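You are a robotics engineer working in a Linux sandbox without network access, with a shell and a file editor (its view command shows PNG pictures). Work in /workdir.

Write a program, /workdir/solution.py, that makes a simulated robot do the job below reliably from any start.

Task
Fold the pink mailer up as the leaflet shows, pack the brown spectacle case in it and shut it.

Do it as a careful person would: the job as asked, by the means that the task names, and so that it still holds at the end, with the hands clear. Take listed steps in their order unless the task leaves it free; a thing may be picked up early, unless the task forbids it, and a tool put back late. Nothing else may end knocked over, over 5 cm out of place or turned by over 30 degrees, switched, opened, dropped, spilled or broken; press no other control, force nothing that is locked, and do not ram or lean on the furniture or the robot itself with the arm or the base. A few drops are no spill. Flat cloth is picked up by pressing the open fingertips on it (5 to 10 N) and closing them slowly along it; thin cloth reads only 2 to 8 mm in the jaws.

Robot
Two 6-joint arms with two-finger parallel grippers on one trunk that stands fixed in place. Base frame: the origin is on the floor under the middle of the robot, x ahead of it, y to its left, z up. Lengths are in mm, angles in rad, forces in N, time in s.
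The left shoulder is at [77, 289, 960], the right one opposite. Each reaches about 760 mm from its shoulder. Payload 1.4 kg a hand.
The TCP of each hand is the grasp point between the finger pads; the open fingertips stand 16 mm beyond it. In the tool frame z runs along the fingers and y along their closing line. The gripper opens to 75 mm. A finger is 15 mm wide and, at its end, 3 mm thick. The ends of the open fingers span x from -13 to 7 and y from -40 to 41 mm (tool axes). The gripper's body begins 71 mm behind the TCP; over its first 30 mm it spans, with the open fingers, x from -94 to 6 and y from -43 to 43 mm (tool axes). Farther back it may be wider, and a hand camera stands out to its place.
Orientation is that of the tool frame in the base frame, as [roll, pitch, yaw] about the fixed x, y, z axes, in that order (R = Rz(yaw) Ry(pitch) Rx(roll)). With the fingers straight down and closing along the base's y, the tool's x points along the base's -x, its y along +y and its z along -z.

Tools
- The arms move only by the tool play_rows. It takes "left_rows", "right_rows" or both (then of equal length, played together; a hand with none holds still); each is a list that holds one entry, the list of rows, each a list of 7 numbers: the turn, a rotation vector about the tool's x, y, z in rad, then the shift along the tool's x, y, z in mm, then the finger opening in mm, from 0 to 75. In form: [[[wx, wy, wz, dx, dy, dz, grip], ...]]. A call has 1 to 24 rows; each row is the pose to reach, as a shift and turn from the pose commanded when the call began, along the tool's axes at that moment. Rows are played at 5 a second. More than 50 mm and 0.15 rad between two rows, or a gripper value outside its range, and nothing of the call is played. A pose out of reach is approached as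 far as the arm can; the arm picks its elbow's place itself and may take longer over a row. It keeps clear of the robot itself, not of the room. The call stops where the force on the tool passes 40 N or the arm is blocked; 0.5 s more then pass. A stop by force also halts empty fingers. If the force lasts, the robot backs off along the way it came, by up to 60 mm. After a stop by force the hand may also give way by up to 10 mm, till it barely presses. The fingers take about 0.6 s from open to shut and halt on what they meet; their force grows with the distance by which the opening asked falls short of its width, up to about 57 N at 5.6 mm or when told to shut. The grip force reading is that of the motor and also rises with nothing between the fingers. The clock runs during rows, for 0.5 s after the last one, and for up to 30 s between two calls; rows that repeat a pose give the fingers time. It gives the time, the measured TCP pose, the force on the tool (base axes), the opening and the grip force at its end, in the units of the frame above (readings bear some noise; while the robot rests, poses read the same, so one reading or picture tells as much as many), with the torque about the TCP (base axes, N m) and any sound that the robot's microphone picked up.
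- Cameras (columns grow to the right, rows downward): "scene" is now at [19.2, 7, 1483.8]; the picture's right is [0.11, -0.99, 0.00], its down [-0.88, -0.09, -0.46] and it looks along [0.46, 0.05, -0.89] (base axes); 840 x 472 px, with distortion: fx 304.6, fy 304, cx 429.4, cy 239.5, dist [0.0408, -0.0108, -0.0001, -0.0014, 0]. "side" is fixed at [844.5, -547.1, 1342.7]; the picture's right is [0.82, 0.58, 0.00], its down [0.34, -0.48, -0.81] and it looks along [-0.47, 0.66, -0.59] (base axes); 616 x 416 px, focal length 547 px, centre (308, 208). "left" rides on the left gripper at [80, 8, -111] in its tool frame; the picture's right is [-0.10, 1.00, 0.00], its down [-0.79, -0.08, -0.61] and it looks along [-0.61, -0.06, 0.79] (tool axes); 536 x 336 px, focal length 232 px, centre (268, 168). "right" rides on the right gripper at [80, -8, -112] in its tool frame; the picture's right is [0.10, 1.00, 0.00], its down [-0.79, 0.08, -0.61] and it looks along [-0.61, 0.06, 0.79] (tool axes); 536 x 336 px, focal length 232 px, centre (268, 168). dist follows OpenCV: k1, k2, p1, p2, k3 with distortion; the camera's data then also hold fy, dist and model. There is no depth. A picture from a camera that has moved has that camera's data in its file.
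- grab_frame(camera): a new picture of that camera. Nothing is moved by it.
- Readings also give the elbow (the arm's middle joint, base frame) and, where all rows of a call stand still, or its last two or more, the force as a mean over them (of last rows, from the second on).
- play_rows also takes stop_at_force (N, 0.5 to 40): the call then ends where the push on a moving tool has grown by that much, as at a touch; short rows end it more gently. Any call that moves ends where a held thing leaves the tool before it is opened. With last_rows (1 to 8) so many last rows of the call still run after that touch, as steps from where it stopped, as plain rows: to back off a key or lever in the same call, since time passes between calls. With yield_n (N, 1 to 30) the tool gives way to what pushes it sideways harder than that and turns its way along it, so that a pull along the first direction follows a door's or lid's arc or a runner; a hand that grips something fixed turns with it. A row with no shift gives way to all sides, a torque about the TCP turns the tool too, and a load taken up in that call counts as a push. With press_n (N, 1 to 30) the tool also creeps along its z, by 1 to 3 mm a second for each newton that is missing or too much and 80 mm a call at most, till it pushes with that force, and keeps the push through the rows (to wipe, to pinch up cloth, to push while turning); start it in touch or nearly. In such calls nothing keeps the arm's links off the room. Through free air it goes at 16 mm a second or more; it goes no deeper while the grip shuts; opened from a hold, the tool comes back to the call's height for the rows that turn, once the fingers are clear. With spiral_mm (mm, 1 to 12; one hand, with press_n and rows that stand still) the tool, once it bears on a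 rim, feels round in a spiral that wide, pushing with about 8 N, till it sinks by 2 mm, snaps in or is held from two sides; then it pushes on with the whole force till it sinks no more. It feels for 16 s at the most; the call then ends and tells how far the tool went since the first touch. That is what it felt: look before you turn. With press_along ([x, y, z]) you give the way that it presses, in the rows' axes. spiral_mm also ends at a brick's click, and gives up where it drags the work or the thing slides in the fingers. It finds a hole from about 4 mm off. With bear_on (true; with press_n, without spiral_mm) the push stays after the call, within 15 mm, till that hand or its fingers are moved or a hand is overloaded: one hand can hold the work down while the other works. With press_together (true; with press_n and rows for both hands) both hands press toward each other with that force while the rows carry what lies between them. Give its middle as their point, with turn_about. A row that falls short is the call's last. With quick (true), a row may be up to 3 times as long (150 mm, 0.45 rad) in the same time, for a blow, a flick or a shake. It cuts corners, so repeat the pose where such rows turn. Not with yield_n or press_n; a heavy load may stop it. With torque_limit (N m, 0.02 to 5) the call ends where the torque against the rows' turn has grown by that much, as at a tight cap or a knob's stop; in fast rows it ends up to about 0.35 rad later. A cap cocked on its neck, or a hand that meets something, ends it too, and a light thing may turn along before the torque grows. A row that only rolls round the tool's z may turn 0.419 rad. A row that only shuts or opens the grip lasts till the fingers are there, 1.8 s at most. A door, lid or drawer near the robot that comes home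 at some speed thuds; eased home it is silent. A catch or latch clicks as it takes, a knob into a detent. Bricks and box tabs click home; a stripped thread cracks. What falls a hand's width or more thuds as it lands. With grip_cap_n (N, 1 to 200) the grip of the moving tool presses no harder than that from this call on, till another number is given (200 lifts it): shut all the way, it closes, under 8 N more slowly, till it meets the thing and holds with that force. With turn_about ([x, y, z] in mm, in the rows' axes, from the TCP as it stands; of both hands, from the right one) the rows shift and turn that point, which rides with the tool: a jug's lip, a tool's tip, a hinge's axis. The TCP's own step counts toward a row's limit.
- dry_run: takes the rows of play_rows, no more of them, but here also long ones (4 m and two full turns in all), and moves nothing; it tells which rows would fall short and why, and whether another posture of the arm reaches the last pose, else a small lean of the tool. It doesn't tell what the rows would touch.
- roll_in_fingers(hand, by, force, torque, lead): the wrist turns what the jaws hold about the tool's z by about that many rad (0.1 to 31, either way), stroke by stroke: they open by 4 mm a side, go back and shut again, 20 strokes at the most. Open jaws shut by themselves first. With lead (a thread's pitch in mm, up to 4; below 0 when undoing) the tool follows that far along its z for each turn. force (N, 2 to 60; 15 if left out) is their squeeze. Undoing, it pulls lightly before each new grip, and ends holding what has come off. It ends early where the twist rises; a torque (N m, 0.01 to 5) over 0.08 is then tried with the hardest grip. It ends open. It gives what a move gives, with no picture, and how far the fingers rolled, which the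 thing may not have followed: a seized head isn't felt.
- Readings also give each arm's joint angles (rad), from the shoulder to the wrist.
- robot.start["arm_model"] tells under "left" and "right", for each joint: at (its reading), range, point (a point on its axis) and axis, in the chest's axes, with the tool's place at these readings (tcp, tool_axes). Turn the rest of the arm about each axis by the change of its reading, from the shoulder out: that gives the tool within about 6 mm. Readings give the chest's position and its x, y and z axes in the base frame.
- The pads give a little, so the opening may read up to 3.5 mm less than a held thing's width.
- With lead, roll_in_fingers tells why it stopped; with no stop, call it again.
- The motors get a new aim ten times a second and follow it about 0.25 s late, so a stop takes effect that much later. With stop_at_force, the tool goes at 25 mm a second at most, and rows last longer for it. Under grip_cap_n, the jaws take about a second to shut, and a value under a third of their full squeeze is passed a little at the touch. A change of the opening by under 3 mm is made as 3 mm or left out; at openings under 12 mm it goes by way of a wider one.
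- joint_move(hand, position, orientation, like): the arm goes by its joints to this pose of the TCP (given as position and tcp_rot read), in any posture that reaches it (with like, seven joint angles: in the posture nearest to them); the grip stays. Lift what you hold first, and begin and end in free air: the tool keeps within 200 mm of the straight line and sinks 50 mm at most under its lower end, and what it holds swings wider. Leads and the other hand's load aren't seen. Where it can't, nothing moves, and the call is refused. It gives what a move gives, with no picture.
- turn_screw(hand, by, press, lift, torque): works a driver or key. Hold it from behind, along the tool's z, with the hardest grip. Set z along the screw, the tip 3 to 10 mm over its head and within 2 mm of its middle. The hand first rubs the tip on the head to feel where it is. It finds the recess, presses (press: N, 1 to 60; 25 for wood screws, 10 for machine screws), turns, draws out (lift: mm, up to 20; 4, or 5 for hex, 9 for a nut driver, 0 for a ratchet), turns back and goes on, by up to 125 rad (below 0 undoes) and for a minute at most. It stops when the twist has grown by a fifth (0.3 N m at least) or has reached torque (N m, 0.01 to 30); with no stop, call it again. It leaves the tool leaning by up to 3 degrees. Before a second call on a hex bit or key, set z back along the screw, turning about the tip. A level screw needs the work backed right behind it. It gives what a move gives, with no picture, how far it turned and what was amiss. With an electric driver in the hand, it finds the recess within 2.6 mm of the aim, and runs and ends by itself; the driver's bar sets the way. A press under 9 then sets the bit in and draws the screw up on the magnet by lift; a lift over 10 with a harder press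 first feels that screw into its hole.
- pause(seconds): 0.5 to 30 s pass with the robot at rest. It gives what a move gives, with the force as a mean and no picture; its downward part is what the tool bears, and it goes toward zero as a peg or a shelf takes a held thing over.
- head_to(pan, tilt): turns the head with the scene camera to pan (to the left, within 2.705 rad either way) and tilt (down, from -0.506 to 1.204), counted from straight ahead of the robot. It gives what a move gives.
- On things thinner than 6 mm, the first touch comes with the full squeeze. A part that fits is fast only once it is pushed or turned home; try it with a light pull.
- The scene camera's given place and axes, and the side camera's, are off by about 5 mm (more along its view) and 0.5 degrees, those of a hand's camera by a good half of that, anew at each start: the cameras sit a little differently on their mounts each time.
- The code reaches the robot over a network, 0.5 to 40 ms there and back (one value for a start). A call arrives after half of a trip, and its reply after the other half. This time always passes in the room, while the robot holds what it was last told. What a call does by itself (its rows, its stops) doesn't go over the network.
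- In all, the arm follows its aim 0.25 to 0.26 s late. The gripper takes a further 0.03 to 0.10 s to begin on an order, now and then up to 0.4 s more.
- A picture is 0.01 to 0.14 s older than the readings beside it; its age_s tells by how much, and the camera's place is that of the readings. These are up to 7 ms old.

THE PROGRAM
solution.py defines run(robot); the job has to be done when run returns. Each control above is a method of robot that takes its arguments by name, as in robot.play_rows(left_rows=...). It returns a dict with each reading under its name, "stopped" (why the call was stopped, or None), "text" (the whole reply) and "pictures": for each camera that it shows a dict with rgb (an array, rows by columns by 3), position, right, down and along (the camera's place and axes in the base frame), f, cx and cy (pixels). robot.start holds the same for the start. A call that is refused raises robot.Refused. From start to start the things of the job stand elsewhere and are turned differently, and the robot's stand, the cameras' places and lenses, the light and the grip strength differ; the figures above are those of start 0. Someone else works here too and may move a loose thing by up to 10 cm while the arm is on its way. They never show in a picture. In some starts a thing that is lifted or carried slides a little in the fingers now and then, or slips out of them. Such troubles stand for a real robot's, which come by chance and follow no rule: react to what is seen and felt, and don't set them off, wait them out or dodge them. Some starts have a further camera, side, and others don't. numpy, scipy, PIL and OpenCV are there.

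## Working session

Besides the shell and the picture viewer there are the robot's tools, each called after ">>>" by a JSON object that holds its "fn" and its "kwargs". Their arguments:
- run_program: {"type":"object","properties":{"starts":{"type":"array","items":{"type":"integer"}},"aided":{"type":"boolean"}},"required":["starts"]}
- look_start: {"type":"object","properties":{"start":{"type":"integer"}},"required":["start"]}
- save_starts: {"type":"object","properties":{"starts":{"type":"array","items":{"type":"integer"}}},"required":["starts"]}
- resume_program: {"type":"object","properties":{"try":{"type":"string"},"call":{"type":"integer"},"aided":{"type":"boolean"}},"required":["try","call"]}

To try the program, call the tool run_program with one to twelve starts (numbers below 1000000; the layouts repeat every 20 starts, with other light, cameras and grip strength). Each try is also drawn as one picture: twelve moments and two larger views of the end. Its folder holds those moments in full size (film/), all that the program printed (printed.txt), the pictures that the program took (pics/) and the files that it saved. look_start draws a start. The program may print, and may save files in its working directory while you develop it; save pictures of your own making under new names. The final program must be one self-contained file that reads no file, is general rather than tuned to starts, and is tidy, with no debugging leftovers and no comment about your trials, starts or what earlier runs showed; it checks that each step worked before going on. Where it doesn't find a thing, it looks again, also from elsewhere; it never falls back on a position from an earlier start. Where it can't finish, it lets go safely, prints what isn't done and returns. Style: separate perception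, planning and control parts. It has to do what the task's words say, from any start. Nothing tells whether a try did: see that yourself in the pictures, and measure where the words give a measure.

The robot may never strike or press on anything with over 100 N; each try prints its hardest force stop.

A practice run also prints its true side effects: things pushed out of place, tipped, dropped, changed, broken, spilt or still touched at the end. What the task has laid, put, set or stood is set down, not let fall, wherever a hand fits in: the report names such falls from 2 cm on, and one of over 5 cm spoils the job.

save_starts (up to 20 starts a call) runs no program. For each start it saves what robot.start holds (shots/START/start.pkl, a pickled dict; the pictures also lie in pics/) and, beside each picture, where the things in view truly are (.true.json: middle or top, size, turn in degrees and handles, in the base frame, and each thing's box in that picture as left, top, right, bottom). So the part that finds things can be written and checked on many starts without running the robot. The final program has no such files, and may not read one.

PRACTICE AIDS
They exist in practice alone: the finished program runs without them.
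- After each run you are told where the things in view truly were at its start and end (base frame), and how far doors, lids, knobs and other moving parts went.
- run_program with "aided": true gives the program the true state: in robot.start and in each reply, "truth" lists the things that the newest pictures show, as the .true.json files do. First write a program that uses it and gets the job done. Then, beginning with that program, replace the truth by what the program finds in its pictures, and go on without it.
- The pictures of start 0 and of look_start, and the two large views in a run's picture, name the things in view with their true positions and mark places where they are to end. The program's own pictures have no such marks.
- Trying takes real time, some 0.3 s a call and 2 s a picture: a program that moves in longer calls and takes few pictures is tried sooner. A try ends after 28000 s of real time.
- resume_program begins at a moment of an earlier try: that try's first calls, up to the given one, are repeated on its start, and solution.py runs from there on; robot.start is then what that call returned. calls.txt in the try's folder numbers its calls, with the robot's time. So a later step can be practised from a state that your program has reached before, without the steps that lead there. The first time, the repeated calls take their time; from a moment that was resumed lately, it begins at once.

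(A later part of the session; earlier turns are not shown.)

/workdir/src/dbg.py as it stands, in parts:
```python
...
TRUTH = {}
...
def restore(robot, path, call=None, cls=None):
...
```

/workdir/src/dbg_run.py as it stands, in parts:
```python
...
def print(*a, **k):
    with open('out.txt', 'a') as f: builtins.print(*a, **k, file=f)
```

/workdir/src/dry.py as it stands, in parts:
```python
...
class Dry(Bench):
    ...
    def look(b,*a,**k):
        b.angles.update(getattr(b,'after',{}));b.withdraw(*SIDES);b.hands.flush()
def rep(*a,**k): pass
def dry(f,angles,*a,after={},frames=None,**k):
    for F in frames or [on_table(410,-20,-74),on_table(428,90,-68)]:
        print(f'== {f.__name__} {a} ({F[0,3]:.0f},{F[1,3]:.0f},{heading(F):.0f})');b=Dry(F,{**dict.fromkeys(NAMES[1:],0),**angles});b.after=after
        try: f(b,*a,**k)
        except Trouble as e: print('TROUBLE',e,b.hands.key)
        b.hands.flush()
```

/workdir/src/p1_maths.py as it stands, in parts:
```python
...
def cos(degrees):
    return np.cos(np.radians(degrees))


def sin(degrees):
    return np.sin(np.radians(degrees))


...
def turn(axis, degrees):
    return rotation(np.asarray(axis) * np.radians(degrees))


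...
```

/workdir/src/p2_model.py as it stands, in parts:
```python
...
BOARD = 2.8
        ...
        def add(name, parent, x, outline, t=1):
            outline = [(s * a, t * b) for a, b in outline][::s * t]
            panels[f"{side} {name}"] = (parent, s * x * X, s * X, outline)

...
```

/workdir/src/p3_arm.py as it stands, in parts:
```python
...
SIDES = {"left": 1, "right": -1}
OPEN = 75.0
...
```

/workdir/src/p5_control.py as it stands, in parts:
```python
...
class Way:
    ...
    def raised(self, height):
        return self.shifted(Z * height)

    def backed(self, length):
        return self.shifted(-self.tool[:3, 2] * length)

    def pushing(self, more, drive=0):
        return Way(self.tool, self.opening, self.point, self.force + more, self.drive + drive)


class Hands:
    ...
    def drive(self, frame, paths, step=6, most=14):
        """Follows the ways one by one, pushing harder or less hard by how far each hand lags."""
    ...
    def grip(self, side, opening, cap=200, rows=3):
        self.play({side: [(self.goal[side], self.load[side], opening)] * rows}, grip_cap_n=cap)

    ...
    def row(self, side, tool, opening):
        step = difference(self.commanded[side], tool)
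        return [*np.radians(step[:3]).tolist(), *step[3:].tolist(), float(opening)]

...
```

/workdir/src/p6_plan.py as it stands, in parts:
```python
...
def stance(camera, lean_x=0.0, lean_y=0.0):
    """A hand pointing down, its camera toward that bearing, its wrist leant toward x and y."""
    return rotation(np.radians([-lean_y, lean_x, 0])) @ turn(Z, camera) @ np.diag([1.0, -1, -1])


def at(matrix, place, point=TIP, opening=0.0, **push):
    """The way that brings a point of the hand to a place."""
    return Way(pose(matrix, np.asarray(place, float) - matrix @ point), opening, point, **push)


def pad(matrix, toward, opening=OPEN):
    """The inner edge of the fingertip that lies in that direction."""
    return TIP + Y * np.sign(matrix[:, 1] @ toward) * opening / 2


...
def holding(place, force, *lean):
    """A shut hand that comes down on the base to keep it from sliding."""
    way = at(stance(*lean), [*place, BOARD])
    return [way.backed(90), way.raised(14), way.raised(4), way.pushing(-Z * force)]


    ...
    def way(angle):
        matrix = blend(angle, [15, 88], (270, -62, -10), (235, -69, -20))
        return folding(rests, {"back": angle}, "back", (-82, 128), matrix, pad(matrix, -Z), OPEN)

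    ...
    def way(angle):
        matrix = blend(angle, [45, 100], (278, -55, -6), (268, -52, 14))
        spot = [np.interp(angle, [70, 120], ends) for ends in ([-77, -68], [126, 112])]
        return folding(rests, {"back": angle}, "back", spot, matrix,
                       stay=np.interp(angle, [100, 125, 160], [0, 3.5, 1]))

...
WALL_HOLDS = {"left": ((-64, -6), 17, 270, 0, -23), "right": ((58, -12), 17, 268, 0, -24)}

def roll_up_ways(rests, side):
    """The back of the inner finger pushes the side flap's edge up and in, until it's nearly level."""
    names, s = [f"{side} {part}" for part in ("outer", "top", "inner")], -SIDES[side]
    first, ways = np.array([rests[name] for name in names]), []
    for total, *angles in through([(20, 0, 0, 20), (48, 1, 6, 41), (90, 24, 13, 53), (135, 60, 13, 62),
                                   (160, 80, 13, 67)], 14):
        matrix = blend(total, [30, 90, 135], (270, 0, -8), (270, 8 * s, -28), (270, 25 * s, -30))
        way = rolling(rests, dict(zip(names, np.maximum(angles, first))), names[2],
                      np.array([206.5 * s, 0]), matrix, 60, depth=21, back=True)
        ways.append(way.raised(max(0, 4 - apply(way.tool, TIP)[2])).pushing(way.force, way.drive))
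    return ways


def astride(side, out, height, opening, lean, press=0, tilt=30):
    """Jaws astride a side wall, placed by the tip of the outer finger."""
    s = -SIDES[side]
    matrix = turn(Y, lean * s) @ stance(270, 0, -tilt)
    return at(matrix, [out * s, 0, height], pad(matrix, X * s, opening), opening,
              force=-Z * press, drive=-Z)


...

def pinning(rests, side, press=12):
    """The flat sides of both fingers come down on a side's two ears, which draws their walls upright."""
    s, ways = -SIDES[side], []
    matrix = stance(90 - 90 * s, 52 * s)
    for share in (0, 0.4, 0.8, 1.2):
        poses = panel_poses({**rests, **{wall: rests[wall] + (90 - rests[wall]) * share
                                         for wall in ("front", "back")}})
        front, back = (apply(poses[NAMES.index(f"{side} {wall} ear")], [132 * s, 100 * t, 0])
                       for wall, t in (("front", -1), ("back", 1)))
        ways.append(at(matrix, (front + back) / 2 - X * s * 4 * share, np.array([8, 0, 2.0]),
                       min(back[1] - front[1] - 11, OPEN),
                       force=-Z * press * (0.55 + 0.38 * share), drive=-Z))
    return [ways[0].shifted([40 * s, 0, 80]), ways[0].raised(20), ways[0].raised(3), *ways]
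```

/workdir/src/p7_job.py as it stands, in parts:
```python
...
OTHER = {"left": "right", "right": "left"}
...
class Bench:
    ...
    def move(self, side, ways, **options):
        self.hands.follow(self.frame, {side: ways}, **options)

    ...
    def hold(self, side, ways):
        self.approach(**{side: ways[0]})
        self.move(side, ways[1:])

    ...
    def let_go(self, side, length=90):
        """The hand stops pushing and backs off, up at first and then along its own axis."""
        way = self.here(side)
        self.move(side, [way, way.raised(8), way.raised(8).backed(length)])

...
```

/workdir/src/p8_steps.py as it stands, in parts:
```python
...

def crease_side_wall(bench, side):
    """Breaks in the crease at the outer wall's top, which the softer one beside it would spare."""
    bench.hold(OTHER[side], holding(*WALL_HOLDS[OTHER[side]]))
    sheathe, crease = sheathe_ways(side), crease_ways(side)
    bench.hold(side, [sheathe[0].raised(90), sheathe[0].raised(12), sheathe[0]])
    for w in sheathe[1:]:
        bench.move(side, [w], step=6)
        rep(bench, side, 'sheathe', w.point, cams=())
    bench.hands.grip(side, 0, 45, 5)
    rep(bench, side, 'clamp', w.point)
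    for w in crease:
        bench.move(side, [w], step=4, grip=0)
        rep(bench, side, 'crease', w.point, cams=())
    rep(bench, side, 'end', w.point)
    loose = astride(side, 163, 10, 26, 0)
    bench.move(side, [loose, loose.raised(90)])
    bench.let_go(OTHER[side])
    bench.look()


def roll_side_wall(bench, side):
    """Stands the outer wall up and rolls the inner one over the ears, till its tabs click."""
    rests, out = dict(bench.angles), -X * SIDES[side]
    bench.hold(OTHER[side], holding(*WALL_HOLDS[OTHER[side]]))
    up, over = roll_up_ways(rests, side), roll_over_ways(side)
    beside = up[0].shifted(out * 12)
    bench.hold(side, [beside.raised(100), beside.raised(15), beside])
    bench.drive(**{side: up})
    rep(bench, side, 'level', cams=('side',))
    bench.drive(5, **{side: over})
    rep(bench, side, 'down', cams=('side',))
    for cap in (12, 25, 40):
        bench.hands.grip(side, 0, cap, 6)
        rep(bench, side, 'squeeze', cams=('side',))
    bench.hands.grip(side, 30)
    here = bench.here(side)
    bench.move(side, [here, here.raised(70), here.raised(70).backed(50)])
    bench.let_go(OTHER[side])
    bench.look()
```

>>> {"fn": "resume_program", "kwargs": {"try": "035_start0", "call": 374, "aided": true}}

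```text
start 0: the program ran to its end; ended at 644 s after 28 calls; force stops 0; side effects: none; picture: runs/043_start0/film.png
truly, at the start (base frame, mm): pink mailer middle [401.0, 27.0, 741.0], turned -80.0 degrees; brown spectacle case middle [606.0, -123.0, 756.0], turned -175.0 degrees; pink mailer inside top [405.0, 28.0, 743.0], turned -80.0 degrees; pink mailer left front ear middle [301.0, 131.0, 741.0], turned to -0.0 degrees (shut 90.0, open 0.0); pink mailer left outer wall middle [380.0, 149.0, 741.0], turned to -0.0 degrees (shut 90.0, open 0.0); pink mailer front wall middle [321.0, 13.0, 741.0], turned to 0.0 degrees (shut 90.0, open 0.0); pink mailer left wall top middle [375.0, 178.0, 741.0], turned to 0.0 degrees (shut 90.0, open 0.0); pink mailer left inner wall middle [370.0, 206.0, 741.0], turned to 0.0 degrees (shut 90.0, open 0.0); pink mailer right front ear middle [342.0, -105.0, 741.0], turned to -0.0 degrees (shut 90.0, open 0.0); pink mailer left back ear middle [460.0, 159.0, 741.0], turned to 0.0 degrees (shut 90.0, open 0.0); pink mailer right wall top middle [428.0, -123.0, 741.0], turned to 0.0 degrees (shut 90.0, open 0.0); pink mailer right outer wall middle [423.0, -95.0, 741.0], turned to -0.0 degrees (shut 90.0, open 0.0); pink mailer back wall middle [482.0, 41.0, 741.0], turned to -0.0 degrees (shut 90.0, open 0.0); pink mailer right inner wall middle [433.0, -151.0, 741.0], turned to 0.0 degrees (shut 90.0, open 0.0); pink mailer left lid wing middle [544.0, 159.0, 741.0], turned to 0.0 degrees (shut 90.0, open 0.0); pink mailer right back ear middle [501.0, -77.0, 741.0], turned to 0.0 degrees (shut 90.0, open 0.0)
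truly, at the end (base frame, mm): pink mailer middle [402.0, -27.0, 741.0], turned -77.0 degrees; brown spectacle case middle [620.0, -301.0, 756.0], turned 173.0 degrees; pink mailer inside top [406.0, -26.0, 743.0], turned -77.0 degrees; pink mailer left lid wing middle [480.0, 99.0, 838.0], turned to -0.4 degrees (shut 90.0, open 0.0); pink mailer right inner wall middle [439.0, -185.0, 780.0], turned to 22.8 degrees (shut 90.0, open 0.0); pink mailer right front ear middle [383.0, -132.0, 773.0], turned to 82.7 degrees (shut 90.0, open 0.0); pink mailer right wall top middle [436.0, -174.0, 754.0], turned to 33.6 degrees (shut 90.0, open 0.0); pink mailer tuck flap middle [536.0, 4.0, 906.0], turned to -0.0 degrees (shut 90.0, open 0.0); pink mailer right lid wing middle [527.0, -106.0, 838.0], turned to 0.0 degrees (shut 90.0, open 0.0); pink mailer right outer wall middle [430.0, -147.0, 747.0], turned to 11.4 degrees (shut 90.0, open 0.0); pink mailer left back ear middle [424.0, 80.0, 774.0], turned to 81.6 degrees (shut 90.0, open 0.0); pink mailer right back ear middle [469.0, -113.0, 774.0], turned to 80.4 degrees (shut 90.0, open 0.0); pink mailer lid middle [503.0, -3.0, 837.0], turned to 0.1 degrees (shut 90.0, open 0.0); pink mailer left front ear middle [338.0, 60.0, 773.0], turned to 80.3 degrees (shut 90.0, open 0.0); pink mailer left inner wall middle [362.0, 149.0, 749.0], turned to 16.9 degrees (shut 90.0, open 0.0); pink mailer left wall top middle [368.0, 122.0, 742.0], turned to -0.5 degrees (shut 90.0, open 0.0)
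truly, parts that move: pink mailer left front ear turns from 90 (shut) to 0 (open) degrees: -0 at the start, -0 to 80.3 on the way, 80.3 at the end; pink mailer left outer wall turns from 90 (shut) to 0 (open) degrees: -0 at the start, -0 to 0.1 on the way, 0.1 at the end; pink mailer front wall turns from 90 (shut) to 0 (open) degrees: 0 at the start, 0 to 68.2 on the way, 68.2 at the end; pink mailer left wall top turns from 90 (shut) to 0 (open) degrees: 0 at the start, -0.5 to 0 on the way, -0.5 at the end; pink mailer left inner wall turns from 90 (shut) to 0 (open) degrees: 0 at the start, 0 to 16.9 on the way, 16.9 at the end; pink mailer right front ear turns from 90 (shut) to 0 (open) degrees: -0 at the start, -0 to 82.8 on the way, 82.7 at the end; pink mailer left back ear turns from 90 (shut) to 0 (open) degrees: 0 at the start, 0 to 81.7 on the way, 81.6 at the end; pink mailer right wall top turns from 90 (shut) to 0 (open) degrees: 0 at the start, -0.3 to 70.3 on the way, 33.6 at the end
```

```bash
cd /workdir; ./last | sed 's/LI=17 LFE=80//; s/LBE=8.//'
```

```text
/workdir/runs/043_start0
sheathe r t618 tip [196.  -1.   1.] err [-0. -1. -4.] rot 1 f [ 2.  4. -1.] w36/0N box [ 0. -0.  1.]  RI=20 RFE=83  front=68 RBE=80 back=64
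sheathe r t620 tip [189.   1.   5.] err [17.  1. -0.] rot 2 f [ 6.  1. -0.] w34/1N box [ 0. -0.  1.]  RI=27 RFE=83  front=68 RBE=80 back=64
sheathe r t621 tip [163.   1.  11.] err [-0.  1.  1.] rot 0 f [ 2.  2. -2.] w30/1N box [ 0. -0.  1.]  RI=35 RFE=83  RT=6 RO=8 front=68 RBE=80 back=64
sheathe r t622 tip [159.   1.  19.] err [3. 1. 0.] rot 1 f [ 3.  3. -2.] w27/1N box [ 0. -0.  1.]  RI=34 RFE=83  RT=6 RO=16 front=68 RBE=80 back=64
sheathe r t624 tip [155.   2.  26.] err [ 8.  2. -0.] rot 1 f [ 4.  1. -1.] w24/2N box [ 0. -0.  1.]  RI=34 RFE=83  RT=7 RO=23 front=68 RBE=80 back=64
sheathe r t625 tip [151.   3.  30.] err [11.  3.  1.] rot 2 f [ 5.  1. -0.] w22/2N box [ 0. -0.  1.]  RI=32 RFE=83  RT=7 RO=29 front=68 RBE=80 back=64
sheathe r t626 tip [147.   4.  31.] err [7. 4. 2.] rot 2 f [ 2. -0.  1.] w13/2N box [ 0. -0.  1.]  RI=29 RFE=83  RT=5 RO=33 front=68 RBE=80 back=64
sheathe r t627 tip [148.   4.  27.] err [ 8.  4. -2.] rot 2 f [ 1. -2.  1.] w6/1N box [ 0. -0.  1.]  RI=29 RFE=83  RT=5 RO=30 front=68 RBE=80 back=64
clamp   r t629 tip [148.   4.  27.] err [ 8.  4. -2.] rot 2 f [ 2. -1.  0.] w2/57N box [ 0. -0.  1.]  RI=30 RFE=83  RT=6 RO=31 front=68 RBE=80 back=64
crease  r t630 tip [147.   4.  28.] err [ 6.  4. -1.] rot 2 f [ 2. -0.  0.] w2/57N box [ 0. -0.  1.]  RI=30 RFE=83  RT=6 RO=31 front=68 RBE=80 back=64
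crease  r t631 tip [151.   3.  23.] err [6. 3. 0.] rot 1 f [3. 1. 2.] w2/57N box [ 0. -0.  1.]  RI=37 RFE=83  RT=15 RO=26 front=68 RBE=80 back=64
crease  r t632 tip [153.   3.  17.] err [5. 3. 1.] rot 1 f [2. 1. 3.] w2/56N box [ 0. -0.  1.]  RI=38 RFE=83  RT=35 RO=16 front=68 RBE=80 back=64
crease  r t633 tip [153.   3.   8.] err [4. 3. 0.] rot 1 f [2. 0. 2.] w2/57N box [ 0. -0.  1.]  RI=38 RFE=83  RT=57 RO=4 front=68 RBE=80 back=64
crease  r t634 tip [151.   3.   5.] err [2. 3. 1.] rot 1 f [ 2. -2.  6.] w2/57N box [ 0. -0.  1.]  RI=39 RFE=83  RT=70 front=68 RBE=80 back=64
end     r t634 tip [151.   3.   5.] err [2. 3. 1.] rot 1 f [ 2. -2.  6.] w2/57N box [ 0. -0.  1.]  RI=39 RFE=83  RT=70 front=68 RBE=80 back=64
LOOK13 call 402 t644 at 414,-15,-75 moved [0. 0. 0.] vs [-0.  0. -1.] 0.88  RI=23 RFE=83  RT=34 RO=11 front=68 RBE=80 back=64
```

```bash
cd /workdir/src; python3 - <<'E'
s=open('p6_plan.py').read()
a=s.index('def roll_up_ways'); b=s.index('def pinning')
s=s[:a]+'''def astride(side, out, height, opening, lean, tilt=30):
    """Jaws astride a side flap, placed by the tip of the outer finger and leaning outward."""
    s = -SIDES[side]
    matrix = turn(Y, lean * s) @ stance(270, 0, -tilt)
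    return at(matrix, [out * s, 0, height], pad(matrix, X * s, opening), opening)


def on_outer_wall(angle, radius):
    """How far out and how high a place on a side wall's outer face lies."""
    return (98 + radius * cos(angle) + BOARD / 2 * sin(angle),
            BOARD / 2 + radius * sin(angle) - BOARD / 2 * cos(angle))


def sheathe_ways(side):
    """Open jaws slide over the lifted side flap as far as its top crease, raising it a little."""
    s, ways = -SIDES[side], []
    for push, *row in ((0, 220, 7, 36, 42, 5), (1, 196, 7, 36, 42, 5), (3, 172, 6, 34, 42, 8),
                       (2, 162, 11, 30, 40, 14), (3, 153, 19, 27, 35, 21), (3, 144, 25, 24, 30, 27),
                       (3, 139, 27, 21, 27), (2, 139, 27, 13, 27), (2, 139, 27, 5, 27)):
        deeper, lift = turn(Y, row[3] * s) @ -Z, turn(Y, row[3] * s) @ X * -s
        ways.append(astride(side, *row).pushing(push * (deeper + 0.7 * lift), deeper))
    return ways


def crease_ways(side):
    """The shut jaws keep the flap straight and lay the outer wall down, so that the top crease bends."""
    return [astride(side, *np.add(on_outer_wall(angle, 50), [1, 1]), 3, lean).pushing(-Z * press)
            for angle, lean, press in ((26, 14, 2), (17, 2, 3), (8, -9, 4), (3, -18, 6), (15, -12, 0), (30, -4, 0))]


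def stand_ways(side, angles):
    """With the flap between the wide open jaws, the outer finger stands the outer wall up."""
    inward = [turn(Y, angle * SIDES[side]) @ Z for angle in angles]
    return [astride(side, *on_outer_wall(angle, 43), OPEN, 45, np.interp(angle, [30, 75], [18, 30]))
            .pushing(2 * way, way) for angle, way in zip(angles, inward)]


def unsheathe_ways(side):
    return [astride(side, *row) for row in ((145, 26, 20, 12), (142, 25, 40, 34), (138, 24, 62, 46, 22))]


def roll_over_ways(side):
    """The outer finger backs the outer wall while the inner one takes the inner wall down."""
    return [astride(side, 100, height, opening, lean).pushing(-Z * press + X * SIDES[side], -Z)
            for height, opening, lean, press in ((47, 56, 46, 0), (46, 42, 36, 1), (44, 39, 20, 1), (38, 36, 10, 2),
                                                 (30, 29, 4, 3), (24, 21, 0, 3))]


'''+s[b:]
s=s.replace("def pinning(rests, side, press=12)","def pinning(rests, side, press=19)").replace("press * (0.55 + 0.38 * share)","press * (0.4 + 0.5 * share)")
open('p6_plan.py','w').write(s)
s=open('p8_steps.py').read()
a=s.index('def crease_side_wall')
s=s[:a]+'''def crease_side_wall(bench, side):
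    """Breaks in the creases at the outer wall's top and foot, which the softer third one would spare."""
    bench.hold(OTHER[side], holding(*WALL_HOLDS[OTHER[side]]))
    sheathe = sheathe_ways(side)
    bench.hold(side, [sheathe[0].raised(90), sheathe[0].raised(12), sheathe[0]])
    bench.drive(5, **{side: sheathe[1:]})
    bench.hands.grip(side, 0, 45, 5)
    rep(bench, side, 'clamp', sheathe[-1].point)
    for w in crease_ways(side):
        bench.move(side, [w], step=5, grip=0)
        rep(bench, side, 'crease', w.point, cams=())
    bench.move(side, unsheathe_ways(side))
    rep(bench, side, 'open', w.point)
    bench.drive(4, **{side: stand_ways(side, [32, 47, 62, 76, 88, 96])})
    back = [way.backed(0) for way in stand_ways(side, [80, 60, 42])]
    bench.move(side, [*back, back[-1].backed(90)])
    bench.let_go(OTHER[side])
    bench.look()


def close_side_wall(bench, side):
    """Stands the outer wall up and rolls the inner one over the ears, till its tabs click."""
    rests, other = bench.angles, OTHER[side]
    if rests[f"{other} outer"] > 80:
        bench.hold(other, holding(*WALL_HOLDS[other]))
    else:
        pin = pinning(rests, other)
        bench.hold(other, pin[:3])
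        bench.move(other, pin[3:], step=4)
        rep(bench, other, 'pin', pin[0].point)
    stand = stand_ways(side, np.linspace(rests[f"{side} outer"] - 10, 89, 5))
    bench.hold(side, [stand[0].backed(90), stand[0].backed(0)])
    bench.drive(4, **{side: stand[1:] + roll_over_ways(side)})
    for cap in (10, 25):
        bench.hands.grip(side, 0, cap, 6)
        rep(bench, side, 'squeeze', stand[0].point)
    bench.hands.grip(side, 30)
    rep(bench, side, 'open', stand[0].point)
    here = bench.here(side)
    bench.move(side, [here, here.raised(70), here.raised(70).backed(50)])
    bench.let_go(other)
    bench.look()
'''
open('p8_steps.py','w').write(s)
E
cat > /tmp/e2.py <<'E'
exec(open('/workdir/src/dry.py').read())
R={'front':70,'back':78,'lid':0,'left inner':17,'right inner':19,**{f'{s} {p} ear':82 for s in SIDES for p in ('front','back')}}
L={f'right {p}':90 for p in ('outer','top','inner')}
dry(crease_side_wall,R,'right')
dry(close_side_wall,{**R,'back':88,'right outer':50,'right top':55},'right')
dry(crease_side_wall,{**R,**L,'back':88,'front':88},'left')
dry(close_side_wall,{**R,**L,'back':88,'front':88,'left outer':50,'left top':55},'left')
E
python3 /tmp/e2.py
cat > x_b.py <<'E'
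def run(robot):
    b = restore(robot, '/workdir/runs/035_start0/s12.pkl')
    try:
        TRUTH['verbose'] = 1
        crease_side_wall(b, 'right')
        close_side_wall(b, 'right')
    except Trouble as e: print('TROUBLE', e)
E
./mk x_b.py
```

```text
== crease_side_wall ('right',) (410,-20,-74)
  crease_side_wall:148 n41 rlim=3@1 llim=4@13 l:LFE=7@41
  crease_side_wall:150 n27 rlim=10@18
  crease_side_wall:151 n18 r:RI=-4@7
  crease_side_wall:155 n14 r:RI=4@8 r:RFE=-4@8
  crease_side_wall:157 n10 r:RFE=6@5
  crease_side_wall:159 n12 r:RFE=3@12 r:RBE=4@12
  crease_side_wall:161 n13 r:RFE=7@1 r:RBE=7@1
  crease_side_wall:162 n14 l:LFE=7@1
  crease_side_wall:163 n16 llim=1@16 rlim=2@16
== crease_side_wall ('right',) (428,90,-68)
TROUBLE the right hand can't reach its place ('crease_side_wall', 148)
  crease_side_wall:148 n43 rlim=10@13 llim=6@14 l:LFE=7@43
== close_side_wall ('right',) (410,-20,-74)
  close_side_wall:173 n42 rlim=3@1 llim=5@13 l:LFE=-2@42 l:LBE=3@42 l:LW=4@25
  close_side_wall:174 n8 l:LFE=-4@3 l:LBE=-1@8
  close_side_wall:177 n18 r:RO=7@18
  close_side_wall:178 n21 r:lid=5@19 r:tuck=6@16 r:RO=-4@3 r:RT=-4@5 r:RI=-11@21 r:RFE=-4@21 r:RBE=-4@21 r:RW=5@18
  close_side_wall:180 n12 r:lid=6@1 r:RI=-13@1 r:RFE=-3@1 r:RBE=4@1 r:RW=5@1
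  close_side_wall:182 n3 r:lid=6@1 r:RO=2@1 r:RT=6@1 r:RI=-10@1 r:RFE=3@1 r:RBE=3@1 r:RW=5@1
  close_side_wall:185 n12 r:lid=6@1 r:tuck=7@5 r:RO=2@1 r:RT=6@1 r:RI=-10@1 r:RFE=3@1 r:RBE=3@1 r:RW=5@1
  close_side_wall:186 n14 l:LFE=-4@1 l:LBE=-1@1
  close_side_wall:187 n21 llim=1@21 l:LW=8@5 rlim=2@21
== close_side_wall ('right',) (428,90,-68)
  close_side_wall:173 n40 rlim=10@13 llim=7@14 l:LFE=-2@40 l:LBE=3@40
  close_side_wall:174 n8 l:LFE=-4@3 l:LBE=-1@8
  close_side_wall:177 n21 r:RO=7@21
  close_side_wall:178 n21 r:lid=5@19 r:tuck=6@16 r:RO=-4@3 r:RT=-4@5 r:RI=-11@21 r:RFE=-4@21 r:RBE=-4@21 r:RW=5@18
  close_side_wall:180 n12 r:lid=6@1 r:RI=-13@1 r:RFE=-3@1 r:RBE=4@1 r:RW=5@1
  close_side_wall:182 n3 r:lid=6@1 r:RO=2@1 r:RT=6@1 r:RI=-10@1 r:RFE=3@1 r:RBE=3@1 r:RW=5@1
  close_side_wall:185 n12 r:lid=6@1 r:tuck=7@5 r:RO=2@1 r:RT=6@1 r:RI=-10@1 r:RFE=3@1 r:RBE=3@1 r:RW=5@1
  close_side_wall:186 n14 l:LFE=-4@1 l:LBE=-1@1
  close_side_wall:187 n19 llim=4@19
== crease_side_wall ('left',) (410,-20,-74)
  crease_side_wall:148 n40 llim=2@1 rlim=7@14 r:lid=4@40 r:RO=8@40 r:RT=8@40 r:RI=8@40 r:RW=6@38
  crease_side_wall:151 n19 lbeam=16@19 l:LI=-5@6
  crease_side_wall:152 n5 lbeam=16@1
  crease_side_wall:155 n14 lbeam=17@1 l:front=7@8 l:lid=4@9 l:LI=4@8 l:LFE=-2@8 l:LW=4@7 arms=19@8
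  crease_side_wall:157 n10 lbeam=17@7 l:LFE=5@7 l:LW=5@3
  crease_side_wall:159 n11 l:LFE=1@11 l:LBE=5@10 l:LW=5@2
  crease_side_wall:161 n13 l:LFE=2@1 l:LBE=8@1
  crease_side_wall:162 n14 r:lid=4@1 r:RO=8@1 r:RT=8@1 r:RI=8@1 r:RW=6@1
  crease_side_wall:163 n27 llim=1@27 rlim=2@27
== crease_side_wall ('left',) (428,90,-68)
  crease_side_wall:148 n33 llim=4@1 r:lid=4@33 r:RO=8@33 r:RT=8@33 r:RI=8@33 r:RW=6@31
  crease_side_wall:150 n16 lbeam=19@16
  crease_side_wall:151 n18 lbeam=19@18 l:LI=-5@5
  crease_side_wall:152 n5 lbeam=19@1
  crease_side_wall:155 n14 l:front=7@8 l:lid=4@9 l:LI=4@8 l:LFE=-2@8 l:LW=4@7 arms=15@8
  crease_side_wall:157 n10 l:LFE=5@7 l:LW=5@3
  crease_side_wall:159 n11 l:LFE=1@11 l:LBE=5@10 l:LW=5@2
  crease_side_wall:161 n13 l:LFE=2@1 l:LBE=8@1
  crease_side_wall:162 n14 r:lid=4@1 r:RO=8@1 r:RT=8@1 r:RI=8@1 r:RW=6@1
  crease_side_wall:163 n24 llim=4@24
== close_side_wall ('left',) (410,-20,-74)
  close_side_wall:170 n40 llim=2@1 rlim=7@14 r:lid=4@40 r:RO=8@40 r:RT=8@40 r:RI=8@40 r:RW=6@38
  close_side_wall:177 n22 l:LO=7@22
  close_side_wall:178 n21 l:lid=5@19 l:tuck=6@16 l:LO=-4@3 l:LT=-4@5 l:LI=-11@20 l:LFE=-4@21 l:LBE=-4@21 l:LW=5@18
  close_side_wall:180 n12 l:lid=6@1 l:LI=-12@1 l:LFE=-2@1 l:LBE=4@1 l:LW=5@1
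  close_side_wall:182 n3 l:lid=6@1 l:LO=2@1 l:LT=6@1 l:LI=-11@1 l:LFE=3@1 l:LBE=3@1 l:LW=5@1
  close_side_wall:185 n12 l:lid=6@1 l:tuck=7@5 l:LO=2@1 l:LT=6@1 l:LI=-11@1 l:LFE=3@1 l:LBE=3@1 l:LW=5@1
  close_side_wall:186 n14 r:lid=4@1 r:RO=8@1 r:RT=8@1 r:RI=8@1 r:RW=6@1 arms=17@14
  close_side_wall:187 n15 llim=1@15 rlim=2@15 arms=17@3
== close_side_wall ('left',) (428,90,-68)
  close_side_wall:170 n33 llim=4@1 r:lid=4@33 r:RO=8@33 r:RT=8@33 r:RI=8@33 r:RW=6@31
  close_side_wall:177 n22 l:LO=7@22
  close_side_wall:178 n21 l:lid=5@19 l:tuck=6@16 l:LO=-4@3 l:LT=-4@5 l:LI=-11@20 l:LFE=-4@21 l:LBE=-4@21 l:LW=5@18 arms=17@21
  close_side_wall:180 n12 l:lid=6@1 l:LI=-12@1 l:LFE=-2@1 l:LBE=4@1 l:LW=5@1 arms=17@1
  close_side_wall:182 n3 l:lid=6@1 l:LO=2@1 l:LT=6@1 l:LI=-11@1 l:LFE=3@1 l:LBE=3@1 l:LW=5@1 arms=17@1
  close_side_wall:185 n12 l:lid=6@1 l:tuck=7@5 l:LO=2@1 l:LT=6@1 l:LI=-11@1 l:LFE=3@1 l:LBE=3@1 l:LW=5@1 arms=17@1
  close_side_wall:186 n14 r:lid=4@1 r:RO=8@1 r:RT=8@1 r:RI=8@1 r:RW=6@1 arms=16@14
  close_side_wall:187 n16 llim=4@16 arms=17@5
```

>>> {"fn": "resume_program", "kwargs": {"try": "035_start0", "call": 374, "aided": true}}

```text
start 0: the program ran to its end; ended at 698 s after 68 calls; force stops 0; side effects: none; picture: runs/044_start0/film.png
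truly, at the start (base frame, mm): pink mailer middle [401.0, 27.0, 741.0], turned -80.0 degrees; brown spectacle case middle [606.0, -123.0, 756.0], turned -175.0 degrees; pink mailer inside top [405.0, 28.0, 743.0], turned -80.0 degrees; pink mailer left front ear middle [301.0, 131.0, 741.0], turned to -0.0 degrees (shut 90.0, open 0.0); pink mailer left outer wall middle [380.0, 149.0, 741.0], turned to -0.0 degrees (shut 90.0, open 0.0); pink mailer front wall middle [321.0, 13.0, 741.0], turned to 0.0 degrees (shut 90.0, open 0.0); pink mailer left wall top middle [375.0, 178.0, 741.0], turned to 0.0 degrees (shut 90.0, open 0.0); pink mailer left inner wall middle [370.0, 206.0, 741.0], turned to 0.0 degrees (shut 90.0, open 0.0); pink mailer right front ear middle [342.0, -105.0, 741.0], turned to -0.0 degrees (shut 90.0, open 0.0); pink mailer left back ear middle [460.0, 159.0, 741.0], turned to 0.0 degrees (shut 90.0, open 0.0); pink mailer right wall top middle [428.0, -123.0, 741.0], turned to 0.0 degrees (shut 90.0, open 0.0); pink mailer right outer wall middle [423.0, -95.0, 741.0], turned to -0.0 degrees (shut 90.0, open 0.0); pink mailer back wall middle [482.0, 41.0, 741.0], turned to -0.0 degrees (shut 90.0, open 0.0); pink mailer right inner wall middle [433.0, -151.0, 741.0], turned to 0.0 degrees (shut 90.0, open 0.0); pink mailer left lid wing middle [544.0, 159.0, 741.0], turned to 0.0 degrees (shut 90.0, open 0.0); pink mailer right back ear middle [501.0, -77.0, 741.0], turned to 0.0 degrees (shut 90.0, open 0.0)
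truly, at the end (base frame, mm): pink mailer middle [379.0, 101.0, 741.0], turned -82.0 degrees; brown spectacle case middle [620.0, -301.0, 756.0], turned 173.0 degrees; pink mailer inside top [383.0, 102.0, 743.0], turned -82.0 degrees; pink mailer tuck flap middle [513.0, 121.0, 907.0], turned to -0.0 degrees (shut 90.0, open 0.0); pink mailer left lid wing middle [466.0, 220.0, 839.0], turned to -0.4 degrees (shut 90.0, open 0.0); pink mailer right inner wall middle [402.0, -52.0, 787.0], turned to 17.3 degrees (shut 90.0, open 0.0); pink mailer lid middle [480.0, 116.0, 837.0], turned to -0.3 degrees (shut 90.0, open 0.0); pink mailer right wall top middle [401.0, -46.0, 759.0], turned to 45.3 degrees (shut 90.0, open 0.0); pink mailer right lid wing middle [496.0, 12.0, 839.0], turned to 0.0 degrees (shut 90.0, open 0.0); pink mailer right front ear middle [352.0, -2.0, 773.0], turned to 82.4 degrees (shut 90.0, open 0.0); pink mailer right outer wall middle [397.0, -21.0, 749.0], turned to 16.5 degrees (shut 90.0, open 0.0); pink mailer left back ear middle [409.0, 205.0, 774.0], turned to 80.6 degrees (shut 90.0, open 0.0); pink mailer right back ear middle [438.0, 10.0, 774.0], turned to 80.0 degrees (shut 90.0, open 0.0); pink mailer left front ear middle [321.0, 198.0, 772.0], turned to 66.8 degrees (shut 90.0, open 0.0); pink mailer back wall middle [446.0, 111.0, 765.0], turned to 64.8 degrees (shut 90.0, open 0.0); pink mailer left outer wall middle [361.0, 224.0, 742.0], turned to 0.2 degrees (shut 90.0, open 0.0)
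truly, parts that move: pink mailer left front ear turns from 90 (shut) to 0 (open) degrees: -0 at the start, -0 to 80.3 on the way, 66.8 at the end; pink mailer left outer wall turns from 90 (shut) to 0 (open) degrees: -0 at the start, -0 to 5.2 on the way, 0.2 at the end; pink mailer front wall turns from 90 (shut) to 0 (open) degrees: 0 at the start, 0 to 69 on the way, 69 at the end; pink mailer left wall top turns from 90 (shut) to 0 (open) degrees: 0 at the start, -0.5 to 0 on the way, -0.5 at the end; pink mailer left inner wall turns from 90 (shut) to 0 (open) degrees: 0 at the start, 0 to 16.9 on the way, 16.9 at the end; pink mailer right front ear turns from 90 (shut) to 0 (open) degrees: -0 at the start, -0 to 82.8 on the way, 82.4 at the end; pink mailer left back ear turns from 90 (shut) to 0 (open) degrees: 0 at the start, 0 to 81.7 on the way, 80.6 at the end; pink mailer right wall top turns from 90 (shut) to 0 (open) degrees: 0 at the start, -0.3 to 90.1 on the way, 45.3 at the end
```

```bash
cd /workdir; ./last | sed 's/LI=17 LFE=80//'
```

```text
/workdir/runs/044_start0
  r [193.  -2.   4.] err [-3. -2. -3.] F1-1 box [ 0. -0.  1.] RI=21 front=68
  r [179.   0.  12.] err [7. 0. 6.] F4+1 box [ 0. -0.  1.] RI=32 RT=3 RO=4
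  r [157.  -4.   6.] err [-5. -4. -5.] F2-0 box [ 0. -0.  1.] RT=5 RO=10
  r [154.  -3.  14.] err [ 1. -3. -5.] F4-1 box [ 0. -0.  1.] RT=6 RO=18
  r [150.  -2.  22.] err [ 6. -2. -3.] F4-1 box [ 0. -0.  1.] RI=29 RO=27
  r [145.  -1.  25.] err [ 6. -1. -2.] F4-1 box [ 0. -0.  1.] RI=26 RT=5 RO=34
  r [142.  -0.  25.] err [ 3. -0. -2.] F2-1 box [ 0. -0.  1.] RI=24 RT=4 RO=36
  !! t626 ['stopped in row 1 (right hand): the held thing left the tool; the commanded pose is now the measured one']
  r [137.   1.  27.] err [-2.  1. -0.] F2-1 box [ 0. -5.  2.] LO=1 RI=16 RT=15 RO=34
clamp   r t629 tip [134.   1.  28.] err [-5.  1.  1.] rot 2 f [-1. -1.  0.] w2/52N box [ 0. -6.  1.]  RFE=83 LBE=82 RT=24 RO=36 front=68 RBE=80 back=64
crease  r t630 tip [135.   2.  27.] err [-9.  2.  4.] rot 2 f [ 0.  2. -0.] w2/51N box [ 0. -8.  2.]  RI=3 RFE=83 LBE=82 RT=35 RO=37 front=68 RBE=80 back=64
crease  r t631 tip [140.   1.  18.] err [-7.  1.  3.] rot 2 f [ 2. -1.  4.] w2/52N box [ 0. -8.  2.]  RI=5 RFE=83 LBE=82 RT=58 RO=24 front=68 RBE=80 back=64
crease  r t632 tip [143.   1.  11.] err [-6.  1.  3.] rot 2 f [ 1. -1.  6.] w2/51N box [ 0. -8.  2.]  RI=6 RFE=83 LBE=82 RT=79 RO=12 front=68 RBE=80 back=64
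crease  r t633 tip [142.   1.   7.] err [-7.  1.  3.] rot 2 f [ 2. -1.  7.] w2/52N box [ 0. -8.  1.]  RI=10 RFE=83 LBE=82 RT=90 RO=7 front=68 RBE=80 back=64
crease  r t634 tip [144.   0.  15.] err [-4.  0.  1.] rot 1 f [-1.  1. -1.] w2/52N box [ 0. -5. -0.]  RI=6 RFE=83 LBE=82 RT=80 RO=16 front=68 RBE=80 back=64
crease  r t636 tip [140.  -0.  26.] err [-3. -0.  0.] rot 1 f [-1.  2. -3.] w2/51N box [ 0. -5. -0.]  RI=4 RFE=83 LBE=82 RT=62 RO=27 front=68 RBE=80 back=64
open    r t638 tip [117.   1.  46.] err [-0.  1.  0.] rot 0 f [-1. -2.  0.] w62/0N box [ -1. -17.   2.]  RI=16 RFE=82 LBE=82 RT=45 RO=17 front=68 RBE=80 back=64
  r [128.   2.  29.] err [-7.  2.  6.] F2-2 box [ -1. -26.   3.] lid=1
  r [126.  -0.  31.] err [-2. -0. -1.] F2-2 box [ -2. -30.   3.] lid=-0
  r [117.  -1.  38.] err [-2. -1. -0.] F2-2 box [ -3. -40.   5.] 
  r [108.  -2.  42.] err [-1. -2. -0.] F2-2 box [ -4. -49.   6.] 
  r [100.  -2.  44.] err [-1. -2. -0.] F2-2 box [ -5. -58.   7.] 
  r [93. -1. 44.] err [-2. -1. -0.] F2-2 box [ -6. -65.   8.] 
LOOK13 call 412 t655 at 406,48,-81 moved [ -5. -63.   8.] vs [0. 2. 0.] 0.85  RI=16 RFE=82 LBE=81 RT=45 RO=18 front=68 RBE=80 back=64
pin     l t666 tip [-105.  -15.   25.] err [ -9. -15. -16.] rot 7 f [0. 0. 0.] w22/0N box [-0. -2. -0.] LI=17 LFE=50 RI=16 RFE=82 LBE=81 RT=45 RO=17 front=69 RBE=80 back=64
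  r [132.   5.  26.] err [-5.  5.  6.] F2-2 box [ 2. -9.  2.] LFE=60 LO=3 lid=6
  r [128.  -0.  32.] err [ 0. -0. -1.] F2-1 box [  1. -13.  -2.] LFE=67 LO=5 RO=19
  r [113.  -1.  41.] err [-2. -1.  0.] F2-2 box [ -2. -45.   0.] LO=1 RO=17 lid=-1
  r [101.  -3.  43.] err [ 1. -3. -1.] F2-2 box [ -3. -57.   2.] 
  r [94.  3. 56.] err [-6.  3.  9.] F1+0 box [ -3. -64.   4.] RO=19
  r [98. -5. 43.] err [-2. -5. -3.] F1-0 box [ -3. -66.   4.] RO=17
  r [94. -1. 46.] err [-6. -1.  2.] F1+0 box [ -3. -66.   4.] 
  r [96. -7. 33.] err [-4. -7. -5.] F2-1 box [ -3. -66.   4.] 
  r [94. -5. 25.] err [-6. -5. -5.] F3-2 box [ -3. -66.   4.] 
  r [94. -2. 22.] err [-6. -2. -2.] F3-3 box [ -3. -66.   4.] 
squeeze r t684 tip [120.  -1.  22.] err [-7. -1. -2.] rot 1 f [ 0. -1.  1.] w2/32N box [  1. -67.  -8.] LI=17 LFE=67 RI=20 RFE=82 LBE=81 RT=51 RO=17 front=69 RBE=80 back=65
squeeze r t686 tip [120.  -1.  22.] err [-7. -1. -2.] rot 1 f [-0. -2.  1.] w2/32N box [  1. -67.  -8.] LI=17 LFE=67 RI=20 RFE=82 LBE=81 RT=51 RO=17 front=69 RBE=80 back=65
open    r t688 tip [120.  -1.  22.] err [-7. -1. -2.] rot 1 f [ 1. -2.  0.] w30/0N box [  1. -67.  -8.] LI=17 LFE=67 RI=17 RFE=82 LBE=81 RT=45 RO=16 front=69 RBE=80 back=65
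LOOK14 call 442 t698 at 388,112,-80 moved [  1. -66.  -8.] vs [0. 1. 0.] 0.85 LI=17 LFE=67 RI=17 RFE=82 LBE=81 RT=45 RO=16 front=69 RBE=80 back=65
```

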